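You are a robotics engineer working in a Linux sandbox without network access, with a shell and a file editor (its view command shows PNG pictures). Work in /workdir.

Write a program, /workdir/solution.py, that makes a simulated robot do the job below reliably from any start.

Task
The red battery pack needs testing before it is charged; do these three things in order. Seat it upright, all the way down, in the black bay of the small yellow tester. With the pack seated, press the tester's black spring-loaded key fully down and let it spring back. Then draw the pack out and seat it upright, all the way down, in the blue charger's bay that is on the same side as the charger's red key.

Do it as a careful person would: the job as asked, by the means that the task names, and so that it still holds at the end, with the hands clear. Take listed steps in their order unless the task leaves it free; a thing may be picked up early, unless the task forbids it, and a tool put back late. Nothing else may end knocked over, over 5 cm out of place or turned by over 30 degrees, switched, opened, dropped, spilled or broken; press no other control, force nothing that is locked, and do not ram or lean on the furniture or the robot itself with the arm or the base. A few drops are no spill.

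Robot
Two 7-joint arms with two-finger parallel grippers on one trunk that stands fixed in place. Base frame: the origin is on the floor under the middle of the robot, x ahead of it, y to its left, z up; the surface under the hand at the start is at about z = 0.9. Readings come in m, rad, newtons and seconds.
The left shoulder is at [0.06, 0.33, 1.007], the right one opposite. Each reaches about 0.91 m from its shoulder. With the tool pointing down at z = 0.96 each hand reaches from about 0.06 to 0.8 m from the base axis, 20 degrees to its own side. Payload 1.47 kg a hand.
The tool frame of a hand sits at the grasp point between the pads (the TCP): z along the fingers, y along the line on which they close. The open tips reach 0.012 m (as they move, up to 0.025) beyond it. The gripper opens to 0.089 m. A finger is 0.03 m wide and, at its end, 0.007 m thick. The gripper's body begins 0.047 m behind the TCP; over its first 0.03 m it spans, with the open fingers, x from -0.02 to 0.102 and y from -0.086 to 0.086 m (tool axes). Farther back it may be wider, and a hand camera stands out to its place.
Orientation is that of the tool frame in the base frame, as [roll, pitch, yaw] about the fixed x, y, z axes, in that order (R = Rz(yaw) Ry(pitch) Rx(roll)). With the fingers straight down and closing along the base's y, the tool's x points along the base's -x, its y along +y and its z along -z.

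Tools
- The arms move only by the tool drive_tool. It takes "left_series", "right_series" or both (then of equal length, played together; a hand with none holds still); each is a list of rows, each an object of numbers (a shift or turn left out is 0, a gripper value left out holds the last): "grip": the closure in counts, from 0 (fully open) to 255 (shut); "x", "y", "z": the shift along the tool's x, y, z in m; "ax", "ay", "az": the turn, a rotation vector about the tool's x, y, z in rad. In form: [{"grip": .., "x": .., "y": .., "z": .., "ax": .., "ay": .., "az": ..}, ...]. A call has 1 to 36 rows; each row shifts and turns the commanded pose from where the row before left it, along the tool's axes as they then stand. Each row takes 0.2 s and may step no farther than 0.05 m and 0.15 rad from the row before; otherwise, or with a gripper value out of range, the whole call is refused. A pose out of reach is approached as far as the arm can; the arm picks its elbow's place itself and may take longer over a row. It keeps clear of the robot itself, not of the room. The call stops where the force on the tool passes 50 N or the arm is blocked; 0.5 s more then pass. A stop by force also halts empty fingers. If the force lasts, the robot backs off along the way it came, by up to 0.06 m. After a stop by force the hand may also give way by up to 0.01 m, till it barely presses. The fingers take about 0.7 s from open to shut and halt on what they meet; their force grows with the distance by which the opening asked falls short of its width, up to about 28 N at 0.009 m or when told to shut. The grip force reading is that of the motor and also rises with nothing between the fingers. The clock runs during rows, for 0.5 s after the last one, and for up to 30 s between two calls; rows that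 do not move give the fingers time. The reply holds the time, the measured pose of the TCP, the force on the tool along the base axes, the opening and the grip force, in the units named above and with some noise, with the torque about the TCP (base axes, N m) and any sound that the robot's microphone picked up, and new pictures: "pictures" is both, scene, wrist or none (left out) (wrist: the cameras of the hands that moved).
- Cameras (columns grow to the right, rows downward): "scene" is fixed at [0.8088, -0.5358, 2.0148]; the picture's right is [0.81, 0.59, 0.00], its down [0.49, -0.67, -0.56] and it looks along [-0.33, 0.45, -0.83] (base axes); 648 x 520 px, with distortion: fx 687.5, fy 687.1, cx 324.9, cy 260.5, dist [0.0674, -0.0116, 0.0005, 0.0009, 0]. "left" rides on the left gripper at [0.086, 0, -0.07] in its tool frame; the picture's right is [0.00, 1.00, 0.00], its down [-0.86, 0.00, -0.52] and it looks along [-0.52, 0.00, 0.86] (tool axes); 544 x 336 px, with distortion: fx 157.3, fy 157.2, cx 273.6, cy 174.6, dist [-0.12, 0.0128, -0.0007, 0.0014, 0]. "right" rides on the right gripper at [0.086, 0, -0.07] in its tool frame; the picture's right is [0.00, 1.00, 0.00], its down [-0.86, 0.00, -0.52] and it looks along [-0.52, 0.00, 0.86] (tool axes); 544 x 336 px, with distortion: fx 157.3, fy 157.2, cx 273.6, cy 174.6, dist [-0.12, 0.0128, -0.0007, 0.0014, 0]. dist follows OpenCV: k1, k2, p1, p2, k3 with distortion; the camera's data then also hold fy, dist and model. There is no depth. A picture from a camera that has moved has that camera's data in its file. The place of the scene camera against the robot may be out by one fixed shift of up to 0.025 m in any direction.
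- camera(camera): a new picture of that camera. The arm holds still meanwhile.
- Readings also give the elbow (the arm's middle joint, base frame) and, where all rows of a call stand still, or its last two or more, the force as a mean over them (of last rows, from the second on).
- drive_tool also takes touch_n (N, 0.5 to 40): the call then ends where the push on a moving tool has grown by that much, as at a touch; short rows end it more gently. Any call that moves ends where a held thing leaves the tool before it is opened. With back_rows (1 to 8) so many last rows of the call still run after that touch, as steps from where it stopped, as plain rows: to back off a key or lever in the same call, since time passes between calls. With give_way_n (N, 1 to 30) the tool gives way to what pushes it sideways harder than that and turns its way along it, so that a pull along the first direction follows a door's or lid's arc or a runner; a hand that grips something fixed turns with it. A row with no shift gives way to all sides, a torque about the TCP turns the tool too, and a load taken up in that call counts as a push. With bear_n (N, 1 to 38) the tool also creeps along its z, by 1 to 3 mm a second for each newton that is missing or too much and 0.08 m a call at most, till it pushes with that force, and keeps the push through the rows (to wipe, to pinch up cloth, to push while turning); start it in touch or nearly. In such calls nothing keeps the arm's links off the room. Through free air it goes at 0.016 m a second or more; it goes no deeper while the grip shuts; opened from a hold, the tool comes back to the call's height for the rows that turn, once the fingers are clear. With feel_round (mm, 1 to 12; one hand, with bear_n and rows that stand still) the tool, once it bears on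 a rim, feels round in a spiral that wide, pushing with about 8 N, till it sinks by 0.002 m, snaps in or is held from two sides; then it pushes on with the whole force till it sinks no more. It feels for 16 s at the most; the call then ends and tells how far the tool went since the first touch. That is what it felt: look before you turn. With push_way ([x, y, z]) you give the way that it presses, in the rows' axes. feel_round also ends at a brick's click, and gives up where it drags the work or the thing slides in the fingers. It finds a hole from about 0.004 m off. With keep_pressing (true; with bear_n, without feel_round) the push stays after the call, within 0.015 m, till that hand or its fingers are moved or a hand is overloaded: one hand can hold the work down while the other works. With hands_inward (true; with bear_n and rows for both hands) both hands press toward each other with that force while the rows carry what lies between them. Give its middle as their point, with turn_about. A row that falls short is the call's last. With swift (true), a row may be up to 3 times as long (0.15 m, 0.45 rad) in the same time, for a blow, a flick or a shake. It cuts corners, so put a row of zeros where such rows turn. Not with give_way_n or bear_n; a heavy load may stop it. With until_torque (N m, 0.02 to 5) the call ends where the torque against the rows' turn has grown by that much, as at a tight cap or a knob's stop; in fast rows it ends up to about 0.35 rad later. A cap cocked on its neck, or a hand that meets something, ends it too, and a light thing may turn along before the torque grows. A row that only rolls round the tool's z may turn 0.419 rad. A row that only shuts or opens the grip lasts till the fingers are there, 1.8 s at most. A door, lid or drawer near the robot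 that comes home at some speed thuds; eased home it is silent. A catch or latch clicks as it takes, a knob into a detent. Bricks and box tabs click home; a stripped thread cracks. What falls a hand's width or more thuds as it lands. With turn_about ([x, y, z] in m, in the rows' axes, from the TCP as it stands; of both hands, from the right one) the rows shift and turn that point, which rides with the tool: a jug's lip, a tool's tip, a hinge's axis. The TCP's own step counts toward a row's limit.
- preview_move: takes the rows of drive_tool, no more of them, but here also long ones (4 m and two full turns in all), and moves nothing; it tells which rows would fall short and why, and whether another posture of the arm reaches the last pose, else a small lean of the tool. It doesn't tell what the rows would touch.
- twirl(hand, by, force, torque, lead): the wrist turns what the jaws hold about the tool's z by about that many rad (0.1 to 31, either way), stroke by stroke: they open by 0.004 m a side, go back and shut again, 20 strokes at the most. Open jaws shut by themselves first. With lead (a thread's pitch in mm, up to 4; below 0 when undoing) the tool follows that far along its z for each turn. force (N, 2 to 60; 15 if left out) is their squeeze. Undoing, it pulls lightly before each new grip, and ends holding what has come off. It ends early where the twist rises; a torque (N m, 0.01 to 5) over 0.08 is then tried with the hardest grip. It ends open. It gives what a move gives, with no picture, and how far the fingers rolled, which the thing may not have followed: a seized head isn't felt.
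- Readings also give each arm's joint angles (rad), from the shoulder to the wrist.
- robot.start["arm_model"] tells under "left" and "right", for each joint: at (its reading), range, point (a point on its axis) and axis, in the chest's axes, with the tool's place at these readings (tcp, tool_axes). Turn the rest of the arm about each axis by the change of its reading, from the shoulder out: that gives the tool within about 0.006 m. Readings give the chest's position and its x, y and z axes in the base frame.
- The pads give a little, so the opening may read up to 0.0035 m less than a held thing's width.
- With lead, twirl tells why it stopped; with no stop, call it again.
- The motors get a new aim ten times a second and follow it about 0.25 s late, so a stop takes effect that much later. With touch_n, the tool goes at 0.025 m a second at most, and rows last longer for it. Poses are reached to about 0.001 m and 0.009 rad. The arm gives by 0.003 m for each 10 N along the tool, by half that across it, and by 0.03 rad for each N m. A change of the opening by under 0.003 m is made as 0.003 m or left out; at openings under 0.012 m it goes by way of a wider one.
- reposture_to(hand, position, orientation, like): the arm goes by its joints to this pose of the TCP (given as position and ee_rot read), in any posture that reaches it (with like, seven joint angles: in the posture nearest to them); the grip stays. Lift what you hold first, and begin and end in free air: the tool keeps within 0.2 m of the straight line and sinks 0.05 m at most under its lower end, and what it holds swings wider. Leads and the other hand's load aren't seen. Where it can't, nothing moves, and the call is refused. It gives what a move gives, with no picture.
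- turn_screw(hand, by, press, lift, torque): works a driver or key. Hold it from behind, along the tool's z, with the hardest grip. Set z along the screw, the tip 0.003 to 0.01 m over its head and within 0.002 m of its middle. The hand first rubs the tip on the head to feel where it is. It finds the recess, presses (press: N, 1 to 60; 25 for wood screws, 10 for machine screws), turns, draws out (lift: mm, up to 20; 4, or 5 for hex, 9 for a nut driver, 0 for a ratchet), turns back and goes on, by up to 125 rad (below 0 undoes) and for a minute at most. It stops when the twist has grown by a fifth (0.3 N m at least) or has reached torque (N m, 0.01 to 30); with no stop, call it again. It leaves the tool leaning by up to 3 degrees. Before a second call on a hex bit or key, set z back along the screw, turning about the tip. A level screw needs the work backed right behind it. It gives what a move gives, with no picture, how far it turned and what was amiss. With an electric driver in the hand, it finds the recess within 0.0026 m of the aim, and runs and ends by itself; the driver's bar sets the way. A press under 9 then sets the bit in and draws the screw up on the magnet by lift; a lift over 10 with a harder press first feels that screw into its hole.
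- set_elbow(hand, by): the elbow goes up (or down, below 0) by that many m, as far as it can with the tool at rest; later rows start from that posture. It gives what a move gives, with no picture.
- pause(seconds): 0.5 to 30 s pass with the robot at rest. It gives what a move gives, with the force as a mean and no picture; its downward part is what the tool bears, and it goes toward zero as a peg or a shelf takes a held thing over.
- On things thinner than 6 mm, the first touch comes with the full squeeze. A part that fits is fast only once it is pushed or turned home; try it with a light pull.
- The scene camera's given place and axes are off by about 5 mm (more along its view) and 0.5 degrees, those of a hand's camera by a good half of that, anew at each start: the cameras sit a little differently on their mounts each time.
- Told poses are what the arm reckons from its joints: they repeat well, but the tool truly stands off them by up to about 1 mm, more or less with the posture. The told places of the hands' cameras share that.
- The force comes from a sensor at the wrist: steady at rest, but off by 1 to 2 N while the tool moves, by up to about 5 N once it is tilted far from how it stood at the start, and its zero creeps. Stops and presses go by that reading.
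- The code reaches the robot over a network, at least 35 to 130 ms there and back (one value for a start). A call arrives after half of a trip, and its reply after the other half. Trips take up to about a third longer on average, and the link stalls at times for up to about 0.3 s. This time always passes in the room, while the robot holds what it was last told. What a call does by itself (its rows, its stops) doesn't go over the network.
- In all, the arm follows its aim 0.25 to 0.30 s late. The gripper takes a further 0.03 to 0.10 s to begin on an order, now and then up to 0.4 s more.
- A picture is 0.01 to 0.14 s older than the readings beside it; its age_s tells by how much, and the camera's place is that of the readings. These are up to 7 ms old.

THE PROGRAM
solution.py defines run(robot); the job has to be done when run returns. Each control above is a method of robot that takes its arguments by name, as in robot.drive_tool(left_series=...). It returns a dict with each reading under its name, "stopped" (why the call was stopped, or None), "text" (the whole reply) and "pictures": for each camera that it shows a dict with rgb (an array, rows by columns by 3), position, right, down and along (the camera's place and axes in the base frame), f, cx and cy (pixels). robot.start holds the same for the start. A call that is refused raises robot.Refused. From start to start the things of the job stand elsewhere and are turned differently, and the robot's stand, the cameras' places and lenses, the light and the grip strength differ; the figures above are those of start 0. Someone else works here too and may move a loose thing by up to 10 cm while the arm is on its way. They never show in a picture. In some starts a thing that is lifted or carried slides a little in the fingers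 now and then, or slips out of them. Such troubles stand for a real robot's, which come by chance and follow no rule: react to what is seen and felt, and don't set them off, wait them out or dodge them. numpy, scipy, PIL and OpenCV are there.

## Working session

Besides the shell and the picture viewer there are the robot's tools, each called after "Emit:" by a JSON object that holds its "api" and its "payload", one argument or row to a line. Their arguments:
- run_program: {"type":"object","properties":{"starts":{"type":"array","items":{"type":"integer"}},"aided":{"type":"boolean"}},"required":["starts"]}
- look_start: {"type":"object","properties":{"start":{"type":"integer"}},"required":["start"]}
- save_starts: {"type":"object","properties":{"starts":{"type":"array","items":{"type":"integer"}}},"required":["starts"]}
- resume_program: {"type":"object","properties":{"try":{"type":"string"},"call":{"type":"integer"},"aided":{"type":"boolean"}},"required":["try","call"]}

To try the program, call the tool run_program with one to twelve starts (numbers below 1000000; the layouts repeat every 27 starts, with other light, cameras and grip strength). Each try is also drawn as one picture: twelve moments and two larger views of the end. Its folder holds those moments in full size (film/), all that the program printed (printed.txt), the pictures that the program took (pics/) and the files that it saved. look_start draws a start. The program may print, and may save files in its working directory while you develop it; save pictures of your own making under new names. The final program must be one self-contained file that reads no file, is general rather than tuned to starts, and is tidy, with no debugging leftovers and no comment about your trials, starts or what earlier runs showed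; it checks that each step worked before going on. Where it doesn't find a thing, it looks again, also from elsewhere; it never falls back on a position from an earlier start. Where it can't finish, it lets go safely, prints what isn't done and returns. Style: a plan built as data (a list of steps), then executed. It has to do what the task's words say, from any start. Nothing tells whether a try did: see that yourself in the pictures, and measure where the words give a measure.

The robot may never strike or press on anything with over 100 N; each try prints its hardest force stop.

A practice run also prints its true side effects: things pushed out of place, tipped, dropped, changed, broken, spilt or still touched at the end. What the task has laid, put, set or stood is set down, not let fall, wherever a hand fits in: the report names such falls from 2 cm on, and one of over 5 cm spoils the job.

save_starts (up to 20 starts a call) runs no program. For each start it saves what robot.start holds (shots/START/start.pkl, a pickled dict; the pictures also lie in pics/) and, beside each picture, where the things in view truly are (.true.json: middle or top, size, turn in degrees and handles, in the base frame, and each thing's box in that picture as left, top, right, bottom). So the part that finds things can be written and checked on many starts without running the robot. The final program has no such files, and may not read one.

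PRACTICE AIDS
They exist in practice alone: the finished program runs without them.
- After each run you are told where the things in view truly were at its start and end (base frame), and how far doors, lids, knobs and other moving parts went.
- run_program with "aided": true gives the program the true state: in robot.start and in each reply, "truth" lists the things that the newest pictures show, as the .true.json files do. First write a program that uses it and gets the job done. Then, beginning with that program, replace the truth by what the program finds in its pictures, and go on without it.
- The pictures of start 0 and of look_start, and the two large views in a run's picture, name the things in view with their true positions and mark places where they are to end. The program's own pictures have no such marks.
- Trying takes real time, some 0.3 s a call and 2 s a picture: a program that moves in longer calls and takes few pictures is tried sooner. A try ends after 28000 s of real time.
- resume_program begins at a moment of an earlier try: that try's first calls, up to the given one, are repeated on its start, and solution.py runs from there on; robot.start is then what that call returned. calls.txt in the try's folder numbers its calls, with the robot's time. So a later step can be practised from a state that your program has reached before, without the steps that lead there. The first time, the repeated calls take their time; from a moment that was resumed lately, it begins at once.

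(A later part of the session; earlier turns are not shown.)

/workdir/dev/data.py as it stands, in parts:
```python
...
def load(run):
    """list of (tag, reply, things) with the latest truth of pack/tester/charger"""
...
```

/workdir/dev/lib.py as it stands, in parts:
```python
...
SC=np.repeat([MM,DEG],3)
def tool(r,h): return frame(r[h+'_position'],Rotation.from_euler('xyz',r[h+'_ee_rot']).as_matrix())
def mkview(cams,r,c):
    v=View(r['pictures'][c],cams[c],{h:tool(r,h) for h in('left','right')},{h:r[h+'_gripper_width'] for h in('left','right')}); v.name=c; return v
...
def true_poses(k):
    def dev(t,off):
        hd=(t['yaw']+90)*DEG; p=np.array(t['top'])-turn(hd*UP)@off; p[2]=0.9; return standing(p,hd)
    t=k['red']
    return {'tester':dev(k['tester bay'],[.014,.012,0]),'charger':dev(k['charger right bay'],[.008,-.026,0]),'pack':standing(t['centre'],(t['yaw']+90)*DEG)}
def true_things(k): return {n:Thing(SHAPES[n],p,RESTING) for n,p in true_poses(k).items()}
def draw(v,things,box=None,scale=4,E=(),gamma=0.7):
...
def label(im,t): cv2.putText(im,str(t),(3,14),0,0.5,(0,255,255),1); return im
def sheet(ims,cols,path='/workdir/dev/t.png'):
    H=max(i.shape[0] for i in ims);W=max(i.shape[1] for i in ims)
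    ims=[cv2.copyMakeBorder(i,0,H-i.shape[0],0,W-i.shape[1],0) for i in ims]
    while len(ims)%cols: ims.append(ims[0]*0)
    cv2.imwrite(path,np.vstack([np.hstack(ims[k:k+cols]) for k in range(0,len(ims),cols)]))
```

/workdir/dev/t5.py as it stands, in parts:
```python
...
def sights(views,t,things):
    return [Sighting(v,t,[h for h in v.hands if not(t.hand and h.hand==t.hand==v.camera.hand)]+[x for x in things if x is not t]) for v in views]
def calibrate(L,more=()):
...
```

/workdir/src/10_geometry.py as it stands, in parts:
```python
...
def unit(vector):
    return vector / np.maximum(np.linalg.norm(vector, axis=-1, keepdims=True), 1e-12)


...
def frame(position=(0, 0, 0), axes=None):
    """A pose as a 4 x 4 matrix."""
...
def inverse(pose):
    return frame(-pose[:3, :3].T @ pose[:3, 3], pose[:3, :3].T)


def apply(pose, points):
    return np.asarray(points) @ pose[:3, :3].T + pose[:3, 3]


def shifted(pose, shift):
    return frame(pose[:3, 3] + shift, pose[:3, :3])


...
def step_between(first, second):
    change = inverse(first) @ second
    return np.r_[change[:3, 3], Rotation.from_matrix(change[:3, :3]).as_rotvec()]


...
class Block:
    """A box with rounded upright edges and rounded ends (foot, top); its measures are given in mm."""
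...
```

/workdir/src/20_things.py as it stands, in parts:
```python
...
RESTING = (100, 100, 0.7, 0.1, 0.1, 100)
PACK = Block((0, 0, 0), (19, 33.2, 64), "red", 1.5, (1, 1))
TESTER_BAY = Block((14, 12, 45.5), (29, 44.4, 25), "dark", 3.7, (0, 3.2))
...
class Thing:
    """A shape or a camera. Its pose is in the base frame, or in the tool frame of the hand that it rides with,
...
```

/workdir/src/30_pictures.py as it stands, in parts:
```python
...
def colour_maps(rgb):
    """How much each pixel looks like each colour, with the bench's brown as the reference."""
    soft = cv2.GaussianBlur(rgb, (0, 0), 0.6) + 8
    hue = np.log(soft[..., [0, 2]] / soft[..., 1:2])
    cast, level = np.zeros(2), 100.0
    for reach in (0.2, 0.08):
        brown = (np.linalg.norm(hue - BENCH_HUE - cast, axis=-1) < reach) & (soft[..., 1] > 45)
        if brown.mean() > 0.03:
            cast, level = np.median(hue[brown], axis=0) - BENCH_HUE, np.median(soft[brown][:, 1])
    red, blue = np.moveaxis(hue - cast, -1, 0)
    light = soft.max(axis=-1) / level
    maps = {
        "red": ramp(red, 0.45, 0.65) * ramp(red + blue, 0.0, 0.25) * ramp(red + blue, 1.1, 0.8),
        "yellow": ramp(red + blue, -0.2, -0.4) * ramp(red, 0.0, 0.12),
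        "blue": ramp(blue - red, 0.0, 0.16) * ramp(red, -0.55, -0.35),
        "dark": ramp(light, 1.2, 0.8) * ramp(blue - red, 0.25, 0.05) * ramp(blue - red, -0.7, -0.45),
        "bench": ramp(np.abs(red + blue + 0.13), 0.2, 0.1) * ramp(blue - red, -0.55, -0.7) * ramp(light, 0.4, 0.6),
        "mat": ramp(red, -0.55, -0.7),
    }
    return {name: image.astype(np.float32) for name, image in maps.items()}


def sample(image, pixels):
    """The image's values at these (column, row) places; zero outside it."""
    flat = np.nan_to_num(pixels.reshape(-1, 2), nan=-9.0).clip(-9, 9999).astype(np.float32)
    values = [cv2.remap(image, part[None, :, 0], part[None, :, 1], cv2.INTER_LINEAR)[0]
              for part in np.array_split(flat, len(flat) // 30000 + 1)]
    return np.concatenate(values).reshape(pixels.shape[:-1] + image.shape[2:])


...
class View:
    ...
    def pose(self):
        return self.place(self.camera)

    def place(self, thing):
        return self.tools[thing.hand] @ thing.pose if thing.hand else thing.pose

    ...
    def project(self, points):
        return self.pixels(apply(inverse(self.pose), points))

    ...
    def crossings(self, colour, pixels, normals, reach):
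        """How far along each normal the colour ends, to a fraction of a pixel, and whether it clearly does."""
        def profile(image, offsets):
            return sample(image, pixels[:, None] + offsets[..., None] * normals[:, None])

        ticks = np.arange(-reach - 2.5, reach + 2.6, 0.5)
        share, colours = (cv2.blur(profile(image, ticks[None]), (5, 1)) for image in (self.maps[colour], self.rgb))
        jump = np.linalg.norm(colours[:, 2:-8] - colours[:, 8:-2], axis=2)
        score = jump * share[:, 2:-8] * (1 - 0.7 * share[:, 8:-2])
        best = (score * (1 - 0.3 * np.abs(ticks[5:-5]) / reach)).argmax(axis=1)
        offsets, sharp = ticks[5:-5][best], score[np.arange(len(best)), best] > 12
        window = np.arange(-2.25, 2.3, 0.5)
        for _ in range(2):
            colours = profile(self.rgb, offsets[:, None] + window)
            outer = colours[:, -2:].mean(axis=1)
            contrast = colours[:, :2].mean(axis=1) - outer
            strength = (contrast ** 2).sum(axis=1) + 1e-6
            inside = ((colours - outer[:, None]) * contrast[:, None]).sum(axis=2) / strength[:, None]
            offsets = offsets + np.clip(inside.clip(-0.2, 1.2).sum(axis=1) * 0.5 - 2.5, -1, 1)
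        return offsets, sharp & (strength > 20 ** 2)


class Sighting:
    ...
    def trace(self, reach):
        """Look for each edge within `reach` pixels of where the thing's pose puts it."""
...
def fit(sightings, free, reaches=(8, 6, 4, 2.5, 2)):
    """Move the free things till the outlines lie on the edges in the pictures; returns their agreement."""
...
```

```bash
cd /workdir/dev && cat > t6.py <<'E'
from t5 import *
import copy
def gripped(pose,side):
    y=np.array([0,np.sign(pose[1,1]),0]); z=unit(pose[:3,2]*[1,0,1])
    return Thing([PACK],frame(pose[:3,3]*[1,0,1],np.column_stack([np.cross(y,z),y,z])),(20,.3,40,.3,4,.3),side)
ims=[]
for run in RUNS[int(sys.argv[1])::2]:
    L=load(run); cams,T=calibrate(L); held=None
    for tag,r,k in L:
        if not r['pictures']: continue
        c=[c for c in r['pictures'] if c!='scene'][0]
        if tag[3:]=='held': held=gripped(inverse(tool(r,c))@true_poses(k)['pack'],c); g0=held.pose.copy()
        if tag[3:] in('held','near','over') and tag[0]!='k' and r[c+'_gripper_width']>0.02:
            tt=true_things(k); line=f'{run[-7:]} {tag:7} true tilt {k["red"]["tilt"]:4} slid {((inverse(tool(r,c))@tt["pack"].pose)[:3,3]-g0[:3,3])@g0[:3,2]*1000:5.1f}'
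            for use in([c],[c,'scene']):
                h=copy.copy(held); V=[mkview(cams,r,x) for x in use]; S=sights(V,h,[tt['tester'],tt['charger']]); a=fit(S,[h],(12,8,6,4,3,2)); w=V[0].place(h)
                line+=f' | a {a:.2f} n {S[-1].expected:3} err {((w[:3,3]-tt["pack"].pose[:3,3])@tt["pack"].pose[:3,:3]*1000).round(1)} pitch {np.degrees(np.arcsin(w[:3,2]@tt["pack"].pose[:3,0])):5.1f}'
            if tag[3:]!='near': print(line)
            if tag[3:]=='over': ims+=[label(draw(V[0],[h],80,3,S[:1]),run[-7:]+tag),draw(V[1],[h],60,4,S[1:])]
            held=h
sheet(ims[:32],8,f't{sys.argv[1]}_.png')
E
export OMP_NUM_THREADS=1 OPENBLAS_NUM_THREADS=1; python3 t6.py 0 > a.txt & python3 t6.py 1 > b.txt; wait; cat a.txt b.txt
```

```text
_start0 g1_held true tilt    0 slid   0.0 | a 0.47 n 100 err [-0.6  0.3  0.1] pitch   0.5 | a 0.46 n   4 err [-1.   0.3  0.5] pitch   1.8
_start0 s1_over true tilt    0 slid  -0.1 | a 0.80 n  86 err [-10.4   0.4  -2.1] pitch  16.0 | a 0.70 n  14 err [-9.7  0.4 -0.7] pitch  16.4
_start0 g2_held true tilt    0 slid   0.0 | a 1.00 n  64 err [-0.6 -0.1 -4.3] pitch  -4.2 | a 0.98 n   2 err [-0.9 -0.1 -4.5] pitch  -3.6
_start0 s2_over true tilt    0 slid  -0.2 | a 0.97 n  89 err [-2.2 -0.3 -3.5] pitch  -1.2 | a 0.94 n  18 err [-1.4 -0.2 -1.8] pitch  -0.5
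_start2 g1_held true tilt    0 slid   0.0 | a 0.73 n  98 err [-1.4  0.1 -1.2] pitch  -0.4 | a 0.79 n  18 err [-0.7  0.2  0.3] pitch   0.1
_start2 s1_over true tilt    1 slid  -4.5 | a 0.88 n  80 err [-10.6   0.2  -3.2] pitch  14.5 | a 0.67 n  30 err [-10.5   0.2  -2.8] pitch  14.6
_start2 g2_held true tilt    0 slid   0.0 | a 0.91 n  64 err [-0.5  0.5 -4.1] pitch  -5.1 | a 0.84 n   5 err [-0.6  0.5 -4.1] pitch  -4.8
_start2 s2_over true tilt    0 slid  -0.5 | a 0.88 n  86 err [-1.  -0.7 -3.7] pitch  -2.0 | a 0.86 n  31 err [-0.3 -0.5 -1.4] pitch  -1.3
start17 g1_held true tilt    0 slid   0.0 | a 0.59 n  93 err [-1.  -0.4 -0.2] pitch  -0.1 | a 0.52 n  21 err [-0.6 -0.4  0.6] pitch   0.0
start17 s1_over true tilt    0 slid   0.3 | a 0.97 n  92 err [-1.7  0.9 -2.4] pitch  -1.1 | a 0.95 n  27 err [-1.5  0.9 -1.8] pitch  -0.9
start17 g2_held true tilt    0 slid   0.0 | a 0.96 n  71 err [-0.1 -0.1 -1.7] pitch  -3.0 | a 0.95 n   6 err [-0.2 -0.1 -1.7] pitch  -2.7
start17 s2_over true tilt    0 slid   0.2 | a 1.00 n  97 err [-1.3  0.1 -1.7] pitch  -0.8 | a 0.95 n  19 err [-1.2  0.1 -1.6] pitch  -0.9
start19 g1_held true tilt    0 slid   0.0 | a 0.84 n  97 err [-0.5 -0.3 -1.5] pitch  -0.8 | a 0.82 n  20 err [-0.1 -0.3 -0.8] pitch  -0.6
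start19 s1_over true tilt    0 slid  -0.1 | a 0.79 n  85 err [-9.1  0.  -0.2] pitch  16.3 | a 0.73 n   8 err [-7.1 -0.4  3.9] pitch  17.3
start19 g2_held true tilt    0 slid   0.0 | a 0.93 n  73 err [-0.5  0.4 -2.5] pitch  -3.8 | a 0.94 n   7 err [-0.5  0.4 -2.4] pitch  -3.8
start19 s2_over true tilt    0 slid   0.1 | a 0.92 n  98 err [-1.1  0.4 -2.6] pitch  -1.8 | a 0.89 n  10 err [-1.   0.4 -2.3] pitch  -1.7
start22 g1_held true tilt    0 slid   0.0 | a 0.48 n  96 err [ 0.3 -0.2 -0.9] pitch  -2.1 | a 0.56 n  19 err [ 0.4 -0.2 -0.6] pitch  -1.9
start22 s1_over true tilt    0 slid  -0.5 | a 0.98 n  95 err [-1.4  0.1 -1.9] pitch  -1.5 | a 0.95 n  35 err [-1.3  0.2 -1.7] pitch  -1.3
start22 g2_held true tilt    0 slid   0.0 | a 0.96 n  78 err [ 1.1  0.9 -4.2] pitch  -0.0 | a 0.93 n  10 err [ 0.3  1.  -3.6] pitch   1.3
start22 s2_over true tilt    0 slid   0.1 | a 0.96 n  79 err [-0.4  1.4 -3.7] pitch   0.2 | a 0.95 n  32 err [-0.7  1.4 -3. ] pitch   0.8
_start3 g1_held true tilt    0 slid   0.0 | a 0.75 n  95 err [-0.5  0.4 -0.4] pitch  -0.3 | a 0.73 n  23 err [-0.3  0.4  0.1] pitch  -0.2
_start3 s1_over true tilt    0 slid   0.2 | a 0.96 n  94 err [-1.5 -0.2 -2.4] pitch  -1.2 | a 0.96 n  28 err [-1.4 -0.2 -2. ] pitch  -1.1
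_start3 g2_held true tilt    0 slid   0.0 | a 0.92 n  65 err [ 0.5 -0.  -1.9] pitch  -3.5 | a 0.93 n  10 err [ 0.5  0.  -2.2] pitch  -3.7
_start3 s2_over true tilt    0 slid   0.6 | a 0.78 n  80 err [-4.6 -0.1 -2.8] pitch   8.5 | a 0.70 n  22 err [-4.6 -0.1 -2.9] pitch   8.5
_start6 g1_held true tilt    0 slid   0.0 | a 0.73 n  92 err [-0.2 -0.3 -0.3] pitch  -0.1 | a 0.75 n  18 err [-0.3 -0.3 -0.8] pitch  -0.1
_start6 s1_over true tilt    0 slid   0.0 | a 0.85 n  80 err [-8.7 -0.5 -2.8] pitch  13.7 | a 0.83 n   3 err [-8.7 -0.5 -2.7] pitch  13.7
_start6 g2_held true tilt    0 slid   0.0 | a 1.00 n  67 err [-0.6 -0.  -3.5] pitch  -3.4 | a 1.00 n   1 err [-0.5 -0.  -3.4] pitch  -3.3
_start6 s2_over true tilt    0 slid  -0.2 | a 0.97 n  93 err [-1.4 -0.3 -3.1] pitch  -1.8 | a 0.97 n   1 err [-1.4 -0.3 -3.1] pitch  -1.8
_start9 g1_held true tilt    0 slid   0.0 | a 0.90 n  99 err [-1.1 -0.2 -1.2] pitch  -0.6 | a 0.83 n  16 err [-1.1 -0.2 -1.1] pitch  -0.5
_start9 s1_over true tilt    0 slid  -0.1 | a 0.96 n  99 err [-0.8 -0.2 -1.2] pitch  -1.0 | a 0.92 n  18 err [-0.4 -0.2 -0.4] pitch  -0.7
_start9 g2_held true tilt    0 slid   0.0 | a 0.92 n  79 err [ 0.2  0.5 -4.8] pitch  -0.3 | a 0.92 n   6 err [ 0.   0.5 -4.9] pitch  -0.1
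_start9 s2_over true tilt    0 slid   0.4 | a 0.90 n  81 err [-1.  -0.9 -3.7] pitch   1.9 | a 0.88 n  21 err [ 0.3 -0.9 -2.3] pitch  -0.4
_start1 g1_held true tilt    0 slid   0.0 | a 0.74 n  97 err [-0.5  0.1 -0.6] pitch  -0.4 | a 0.78 n  24 err [-0.3  0.1 -0.1] pitch  -0.2
_start1 s1_over true tilt    0 slid  -1.0 | a 0.97 n  96 err [-1.7 -0.3 -0.3] pitch  -1.1 | a 0.96 n  18 err [-1.7 -0.3 -0.3] pitch  -1.0
_start1 g2_held true tilt    0 slid   0.0 | a 0.93 n  73 err [-0.  -0.9  0.3] pitch  -2.9 | a 0.92 n   3 err [-0.1 -0.9  0.3] pitch  -2.8
_start1 s2_over true tilt    5 slid -24.5 | a 0.85 n  65 err [-9.1 -1.6 -5.9] pitch  13.3 | a 0.78 n  11 err [-8.9 -1.6 -5.5] pitch  13.4
start14 g1_held true tilt    0 slid   0.0 | a 0.64 n  91 err [-0.4 -0.  -2.1] pitch  -1.1 | a 0.69 n  17 err [-0.4  0.  -0.9] pitch   0.1
start14 s1_over true tilt    0 slid   0.5 | a 0.92 n  91 err [-1.1 -0.5 -1.7] pitch  -0.9 | a 0.94 n  33 err [-1.  -0.5 -1.4] pitch  -0.7
start14 g2_held true tilt    0 slid   0.0 | a 0.95 n  63 err [-0.6  0.2 -2.9] pitch  -2.9 | a 0.97 n  11 err [-0.4  0.2 -2.9] pitch  -3.2
start14 s2_over true tilt    0 slid   0.4 | a 0.98 n  82 err [-0.5  0.1 -3.9] pitch  -1.1 | a 0.92 n  36 err [-0.1  0.  -1.4] pitch  -0.2
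start18 g1_held true tilt    0 slid   0.0 | a 0.85 n  94 err [-1.7 -1.1 -1.8] pitch  -0.9 | a 0.82 n  21 err [-1.4 -1.1 -1.3] pitch  -0.7
start18 s1_over true tilt    0 slid   0.5 | a 0.84 n  80 err [-8.8 -2.  -2.4] pitch  16.4 | a 0.74 n  12 err [-8.1 -1.9 -1. ] pitch  16.7
start18 g2_held true tilt    0 slid   0.0 | a 0.99 n  77 err [ 1.  -1.  -3.2] pitch  -0.6 | a 0.97 n  14 err [-0.3 -1.  -3.3] pitch   1.7
start18 s2_over true tilt    0 slid  -0.2 | a 0.96 n  78 err [ 0.1 -1.1 -1.4] pitch   0.7 | a 0.87 n  27 err [ 0.6 -1.  -1.5] pitch  -0.2
start20 g1_held true tilt    0 slid   0.0 | a 0.86 n  96 err [-1.3 -0.  -2.8] pitch  -1.6 | a 0.74 n  35 err [-1.  -0.1 -2. ] pitch  -1.3
start20 s1_over true tilt    1 slid  -1.8 | a 0.98 n  94 err [-0.4 -0.5 -3.2] pitch  -2.1 | a 0.90 n  29 err [ 0.5 -0.5 -1.1] pitch  -1.2
start20 g2_held true tilt    0 slid   0.0 | a 0.98 n  64 err [ 0.1 -0.2 -3. ] pitch  -3.9 | a 0.95 n   2 err [ 0.1 -0.2 -3. ] pitch  -3.9
start20 s2_over true tilt    0 slid  -2.8 | a 0.99 n  87 err [-0.8  0.4 -1.7] pitch  -1.9 | a 0.82 n  34 err [-0.1  0.4  0. ] pitch  -1.2
start23 g1_held true tilt    0 slid   0.0 | a 0.73 n  90 err [-0.8  0.1 -0.9] pitch  -0.5 | a 0.78 n  26 err [-0.9  0.1 -1. ] pitch  -0.5
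start23 s1_over true tilt    0 slid  -0.1 | a 0.98 n  90 err [-0.9  0.1 -1.6] pitch  -1.7 | a 0.94 n  15 err [-0.7  0.2 -1.2] pitch  -1.6
start23 g2_held true tilt    0 slid   0.0 | a 0.97 n  76 err [-0.4  0.4 -3.9] pitch   0.8 | a 0.95 n   8 err [-0.5  0.4 -3.7] pitch   1.0
start23 s2_over true tilt    0 slid  -0.1 | a 0.97 n  77 err [-0.2  1.3 -3.2] pitch   1.0 | a 0.94 n  26 err [ 0.2  1.3 -2. ] pitch   0.3
_start4 g1_held true tilt    0 slid   0.0 | a 0.70 n 104 err [-0.6  0.2  0.3] pitch   0.2 | a 0.75 n  15 err [-0.4  0.1  0.6] pitch   0.1
_start4 s1_over true tilt    0 slid   0.1 | a 0.79 n  90 err [-9.2  0.3 -1. ] pitch  15.8 | a 0.76 n  11 err [-8.7  0.3 -0.2] pitch  16.0
_start4 g2_held true tilt    0 slid   0.0 | a 0.91 n  64 err [-0.5 -0.7 -3.4] pitch  -4.0 | a 0.86 n   7 err [-0.2 -0.7 -3.1] pitch  -4.4
_start7 g1_held true tilt    0 slid   0.0 | a 0.45 n  96 err [-0.8 -0.3 -0.7] pitch  -0.4 | a 0.54 n  25 err [-0.3 -0.3 -0.8] pitch  -1.8
_start7 s1_over true tilt    0 slid  -0.2 | a 0.97 n  96 err [-0.5  0.5 -1.3] pitch  -1.0 | a 0.94 n  28 err [-0.1  0.4 -0.3] pitch  -0.6
_start7 g2_held true tilt    0 slid   0.0 | a 0.99 n  71 err [-0.1  0.2 -0.9] pitch  -2.1 | a 0.95 n   8 err [ 0.   0.1 -0.4] pitch  -1.7
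_start7 s2_over true tilt    0 slid   0.8 | a 0.99 n  96 err [ 0.1  0.5 -1.6] pitch  -0.7 | a 0.95 n  24 err [ 0.3  0.4 -0.9] pitch  -0.4
```

View /workdir/dev/t0_.png

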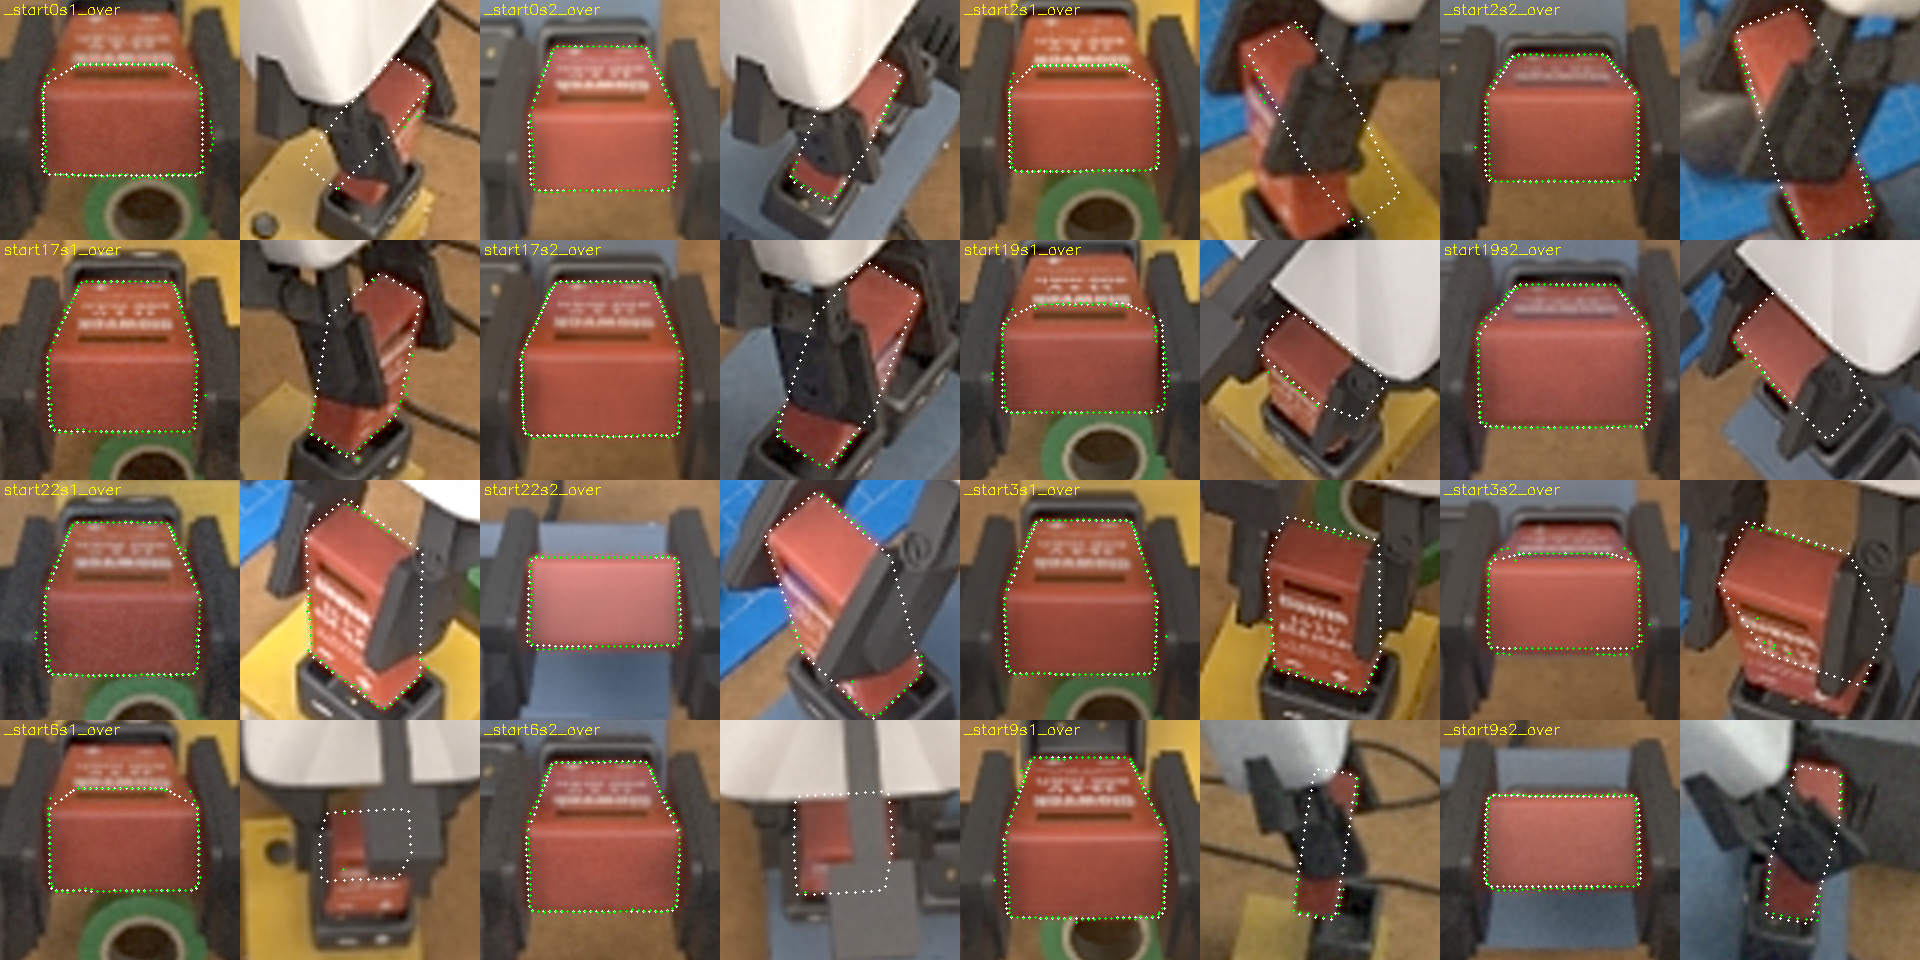

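```bash
cd /workdir && python3 - <<'E'
s=open('src/30_pictures.py').read()
s=s.replace('''    return {name: image.astype(np.float32) for name, image in maps.items()}''','''    maps = {name: image.astype(np.float32) for name, image in maps.items()}
    maps["red"] = cv2.morphologyEx(maps["red"], cv2.MORPH_CLOSE, np.ones((7, 7)))   # print counts as red
    return maps''')
s=s.replace("(1 - 0.7 * share[:, 8:-2])","(1 - 0.9 * share[:, 8:-2])")
open('src/30_pictures.py','w').write(s)
E
cd dev; cat > t6.py <<'E'
from t5 import *
import copy
HELD=Block((0,0,0),(19,float(sys.argv[1]),64),'red',1.5,(1,1))
def gripped(pose,side):
    y=np.array([0,np.sign(pose[1,1]),0]); z=unit(pose[:3,2]*[1,0,1])
    return Thing([HELD],frame(pose[:3,3]*[1,0,1],np.column_stack([np.cross(y,z),y,z])),(4,.3,20,.3,3,.3),side)
rows={}
for run in RUNS+['/workdir/runs/005_start5']:
    L=load(run)
    if L[1][0]!='survey': continue
    cams,T=calibrate(L); held=None
    for tag,r,k in L:
        if not r['pictures']: continue
        c=[c for c in r['pictures'] if c!='scene'][0]
        if tag[3:]=='held': held=gripped(inverse(tool(r,c))@true_poses(k)['pack'],c); g0=held.pose.copy()
        if tag[3:] in('near','over') and tag[0]!='k' and r[c+'_gripper_width']>0.02:
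            tt=true_things(k); slid=((inverse(tool(r,c))@tt["pack"].pose)[:3,3]-g0[:3,3])@g0[:3,2]*1000
            line=f'{run[-7:]} {tag:7} true tilt {k["red"]["tilt"]:4} slid {slid:5.1f}'; bad=abs(slid)>1.5
            for use in([c],[c,'scene']):
                V=[mkview(cams,r,x) for x in use]; res=[]
                for s in(0,8,16,24):
                    h=copy.copy(held); h.pose=shifted(h.pose,-s*MM*V[0].tools[c][2,:3]); S=sights(V,h,[tt['tester'],tt['charger']]); res.append((fit(S,[h],(6,4,3,2))-s*.002,s,h,S[-1].expected))
                a,s,h,n=max(res,key=lambda x:x[0]); w=V[0].place(h); e=(w[:3,3]-tt["pack"].pose[:3,3])@tt["pack"].pose[:3,:3]*1000; p=np.degrees(np.arcsin(w[:3,2]@tt["pack"].pose[:3,0]))
                line+=f' | a {a:.2f} s {s} n {n:3} err {e.round(1)} pitch {p:5.1f}'; bad|=abs(p)>2.5 or a<.7
                if abs(slid)<1.5:
                    d=step_between(held.guess,h.pose)/SC; rows.setdefault((tag,len(use)),[]).append([d[0]-d[4]*32*DEG,d[2],d[4],a])
            if bad: print(line)
for k,v in rows.items(): v=np.array(v); print(k,'foot x, z, pitch, a: mean',v.mean(0),'sd',v.std(0),'max',np.abs(v).max(0)[:3])
E
export OMP_NUM_THREADS=1 OPENBLAS_NUM_THREADS=1; python3 t6.py 32.5 > a.txt & python3 t6.py 32.9 > b.txt; wait; cat a.txt; tail -8 b.txt
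```

```text
_start0 s1_near true tilt    0 slid  -0.3 | a 0.54 s 0 n 101 err [ 1.  -0.2  1. ] pitch  -1.5 | a 0.61 s 0 n  23 err [-0.2 -0.3  0.8] pitch   0.8
_start1 s1_near true tilt    0 slid  -0.5 | a 0.57 s 0 n  98 err [-0.4 -0.2  1.9] pitch  -1.4 | a 0.64 s 0 n  20 err [-0.6 -0.2  1.8] pitch  -1.1
_start1 s2_near true tilt    4 slid -25.0 | a 0.78 s 0 n  74 err [-1.8 -1.5 -1.1] pitch   1.9 | a 0.80 s 0 n  25 err [-1.7 -1.5 -1. ] pitch   1.9
_start1 s2_over true tilt    5 slid -24.5 | a 0.75 s 0 n  67 err [-2.  -1.7 -2.4] pitch   3.3 | a 0.72 s 0 n  17 err [-2.  -1.7 -2.3] pitch   3.5
_start2 s1_near true tilt    1 slid  -3.6 | a 0.67 s 0 n  87 err [-5.4  0.3 -1.1] pitch   8.4 | a 0.59 s 0 n  41 err [0.5 0.4 0.9] pitch  -1.2
_start2 s1_over true tilt    1 slid  -4.5 | a 0.83 s 0 n  95 err [-0.3  0.5  1. ] pitch  -1.0 | a 0.84 s 0 n  36 err [-0.2  0.5  1. ] pitch  -1.1
start14 s1_near true tilt    0 slid   0.1 | a 0.66 s 16 n  88 err [-0.7  0.7  0.6] pitch   0.4 | a 0.69 s 0 n  33 err [-0.3  0.7  0.2] pitch  -1.0
start17 s1_near true tilt    0 slid   0.3 | a 0.71 s 0 n  90 err [-1.6  1.1  0.4] pitch   2.8 | a 0.76 s 0 n  34 err [-0.5  1.1  0.4] pitch   0.4
start18 s1_near true tilt    1 slid  -0.2 | a 0.72 s 0 n  92 err [-0.5 -1.6  1.2] pitch   2.4 | a 0.68 s 0 n  19 err [-0.7 -1.5  0.7] pitch   2.1
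start19 s1_near true tilt    0 slid   0.6 | a 0.54 s 0 n  95 err [-0.6  0.9  1.7] pitch   3.4 | a 0.52 s 8 n  16 err [-1.   0.9  1.4] pitch   3.7
start19 s2_near true tilt    0 slid  -0.6 | a 0.58 s 0 n  98 err [-0.3 -0.2  0.9] pitch  -0.6 | a 0.61 s 0 n  18 err [-0.1 -0.2  1.2] pitch  -0.4
start20 s1_near true tilt    1 slid  -1.7 | a 0.71 s 0 n  90 err [-2.7 -0.3  0.1] pitch   5.8 | a 0.74 s 0 n  38 err [-0.2 -0.3 -0.5] pitch  -0.1
start20 s1_over true tilt    1 slid  -1.8 | a 0.92 s 0 n  95 err [ 1.  -0.5 -0.1] pitch  -1.0 | a 0.89 s 0 n  37 err [ 0.7 -0.5 -0.7] pitch  -1.0
start20 s2_over true tilt    0 slid  -2.8 | a 0.97 s 0 n  87 err [0.1 0.4 0.6] pitch  -1.2 | a 0.88 s 0 n  35 err [0.  0.5 0.2] pitch  -1.2
start22 s1_near true tilt    0 slid  -0.7 | a 0.58 s 8 n  96 err [1.  0.4 1.1] pitch  -2.0 | a 0.64 s 0 n  35 err [0.7 0.4 0.3] pitch  -2.4
start23 s1_near true tilt    0 slid   0.1 | a 0.67 s 0 n  85 err [-3.2 -0.   0.1] pitch   5.7 | a 0.64 s 0 n  22 err [0.3 0.  1.2] pitch  -0.3
_start3 s1_near true tilt    0 slid   0.3 | a 0.72 s 0 n  92 err [-1.4 -0.5 -0.2] pitch   2.1 | a 0.70 s 0 n  32 err [-0.6 -0.4 -1. ] pitch  -0.7
_start4 s1_near true tilt    0 slid   0.2 | a 0.61 s 0 n  98 err [-2.7  0.5  0.9] pitch   6.9 | a 0.60 s 0 n  24 err [-1.3  0.5  0.6] pitch   3.6
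_start6 s1_near true tilt    0 slid   0.5 | a 0.65 s 0 n  86 err [-4.   0.  -1.2] pitch   6.2 | a 0.65 s 0 n  16 err [ 0.2  0.1 -0.1] pitch  -1.1
_start7 s1_near true tilt    0 slid  -0.2 | a 0.65 s 0 n  91 err [-2.8  0.6  1.3] pitch   6.7 | a 0.69 s 0 n  29 err [0.1 0.5 1.3] pitch   0.9
_start9 s1_near true tilt    0 slid  -0.2 | a 0.61 s 16 n  97 err [-1.3 -0.5  1. ] pitch   2.0 | a 0.67 s 8 n  19 err [-0.7 -0.5  1.1] pitch   0.9
('s1_near', 1) foot x, z, pitch, a: mean [-2.91  0.76  2.67  0.63] sd [3.29 0.69 2.99 0.06] max [7.33 2.31 6.81]
('s1_near', 2) foot x, z, pitch, a: mean [-0.74  0.66  0.54  0.65] sd [1.79 0.69 1.78 0.06] max [3.79 1.99 3.77]
('s1_over', 1) foot x, z, pitch, a: mean [ 0.2   0.71 -0.17  0.91] sd [0.4  0.35 0.18 0.04] max [0.99 1.26 0.51]
('s1_over', 2) foot x, z, pitch, a: mean [ 0.15  0.44 -0.26  0.89] sd [0.44 0.39 0.24 0.04] max [0.98 1.21 0.68]
('s2_near', 1) foot x, z, pitch, a: mean [-0.25  0.06 -0.1   0.89] sd [0.57 1.   0.63 0.1 ] max [1.48 1.59 1.06]
('s2_near', 2) foot x, z, pitch, a: mean [ 0.03  0.08 -0.18  0.83] sd [0.52 0.82 0.35 0.09] max [1.17 1.49 0.73]
('s2_over', 1) foot x, z, pitch, a: mean [-0.1  -0.44 -0.15  0.94] sd [0.47 0.97 0.62 0.05] max [1.11 1.81 1.09]
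('s2_over', 2) foot x, z, pitch, a: mean [ 0.09 -0.33 -0.25  0.91] sd [0.44 0.89 0.41 0.05] max [1.2  2.25 0.99]
('s1_near', 1) foot x, z, pitch, a: mean [-3.28 -0.13  2.5   0.62] sd [3.16 0.57 2.96 0.06] max [7.81 1.38 6.73]
('s1_near', 2) foot x, z, pitch, a: mean [-0.84  0.04  0.27  0.64] sd [1.52 0.75 1.54 0.05] max [4.09 1.55 3.37]
('s1_over', 1) foot x, z, pitch, a: mean [-0.04 -0.29 -0.52  0.91] sd [0.41 0.42 0.22 0.05] max [0.79 0.96 0.92]
('s1_over', 2) foot x, z, pitch, a: mean [-0.05 -0.3  -0.52  0.89] sd [0.43 0.52 0.26 0.04] max [0.77 1.33 1.07]
('s2_near', 1) foot x, z, pitch, a: mean [-0.39 -0.84 -0.31  0.86] sd [0.54 1.2  0.77 0.1 ] max [1.43 2.85 1.14]
('s2_near', 2) foot x, z, pitch, a: mean [-0.03 -0.55 -0.34  0.82] sd [0.56 1.17 0.46 0.1 ] max [1.02 2.2  1.04]
('s2_over', 1) foot x, z, pitch, a: mean [-0.25 -1.37 -0.34  0.93] sd [0.47 0.96 0.78 0.05] max [1.15 2.62 1.45]
('s2_over', 2) foot x, z, pitch, a: mean [ 0.13 -1.03 -0.53  0.91] sd [0.62 0.98 0.67 0.05] max [1.64 2.61 2.11]
```

```bash
cd /workdir/dev; cat > t7.py <<'E'
from t5 import *
HELD=Block((0,0,0),(19,32.6,64),'red',1.5,(1,1)); ims=[]
for run,t0 in(('007_start6','s1_near'),('007_start19','s1_near'),('007_start4','s1_near'),('006_start1','s2_over')):
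    L=load('/workdir/runs/'+run); cams,T=calibrate(L)
    for tag,r,k in L:
        if tag==t0:
            c=[c for c in r['pictures'] if c!='scene'][0]; v=mkview(cams,r,c); tt=true_things(k)
            h=Thing([HELD],inverse(tool(r,c))@tt['pack'].pose,hand=c); S=sights([v],h,[tt['tester'],tt['charger']]); S[0].trace(4)
            ims.append(draw(v,[h],90,5,S,0.8)); v.rgb=np.dstack([v.maps['red']]*3)*255; ims.append(draw(v,[h],90,5,S,1))
sheet(ims,4)
E
python3 t7.py
```

```text
(no output)
```

View /workdir/dev/t.png

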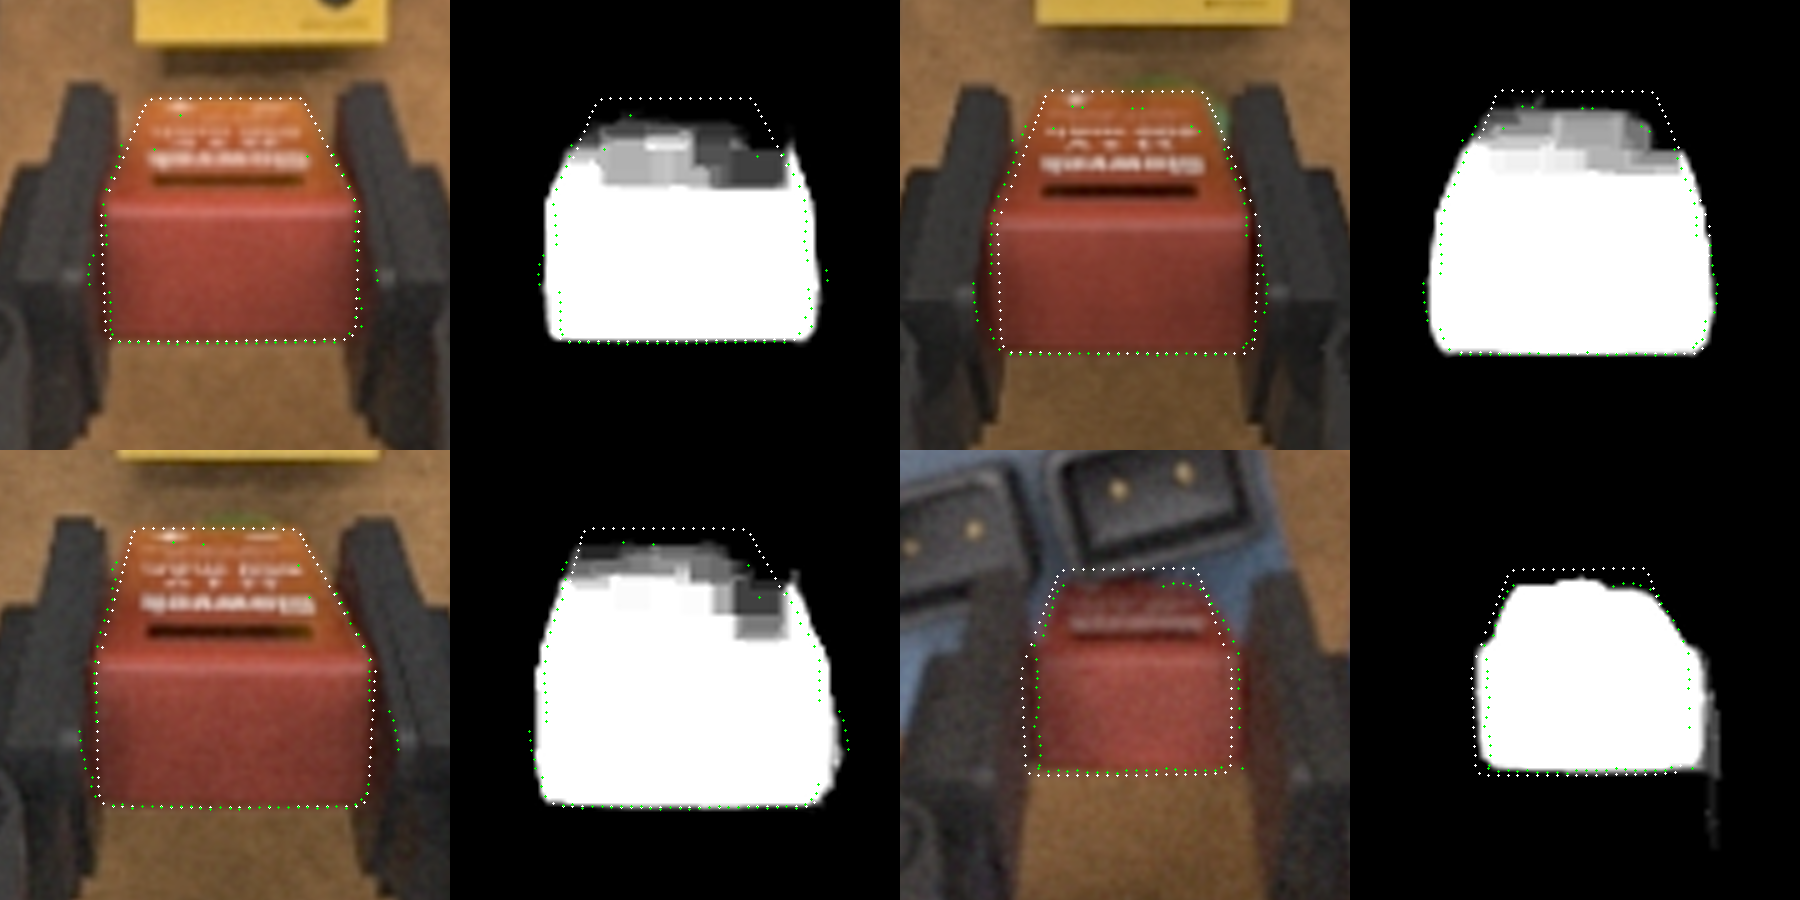

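```bash
cd /workdir && sed -i 's/PACK = Block((0, 0, 0), (19, 33.2, 64)/PACK = Block((0, 0, 0), (19, 32.8, 64)/' src/20_things.py && cd dev; cat > t8.py <<'E'
from t5 import *
ims=[];keys=[]
for run in RUNS[:10]:
    L=load(run); cams,T=calibrate(L); done=0
    for tag,r,k in L:
        if tag=='label_look' and r['pictures']:
            c=list(r['pictures'])[0]; v=mkview(cams,r,c); p=T['pack']; fit(sights([v],p,[]),[p],(3,2))
            sx=np.sign(apply(inverse(p.pose),v.pose[:3,3])[0])
            Z,Y=np.meshgrid(np.arange(36,-36,-.25),np.arange(20,-20,-.25),indexing='ij')
            im=sample(v.rgb,v.project(apply(p.pose,np.dstack([0*Y+sx*9.5,Y,Z])*MM)))[:,:,::-1].astype(np.uint8).copy()
            for z in range(-30,31,10): cv2.line(im,(0,int((36-z)*4)),(8,int((36-z)*4)),(255,255,255),1)
            for y in(-10,0,10): cv2.line(im,(int((20-y)*4),0),(int((20-y)*4),8),(255,255,255),1)
            ims.append(im)
        if tag=='survey' and len(keys)<6:
            row=[]
            for c in('left','right'):
                v=mkview(cams,r,c); Z,Y=np.meshgrid(np.arange(46,-2,-.5),np.arange(60,-60,-.5),indexing='ij'); px=v.project(apply(T['charger'].pose,np.dstack([0*Y-41,Y,Z])*MM))
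                row+=[sample(v.rgb,px)[:,:,::-1].astype(np.uint8),np.dstack([sample(v.maps['red'],px)*255]*3).astype(np.uint8)]
            keys.append(np.vstack(row))
sheet([np.hstack(ims),np.hstack(keys)],1)
E
python3 t8.py
```

```text
(no output)
```

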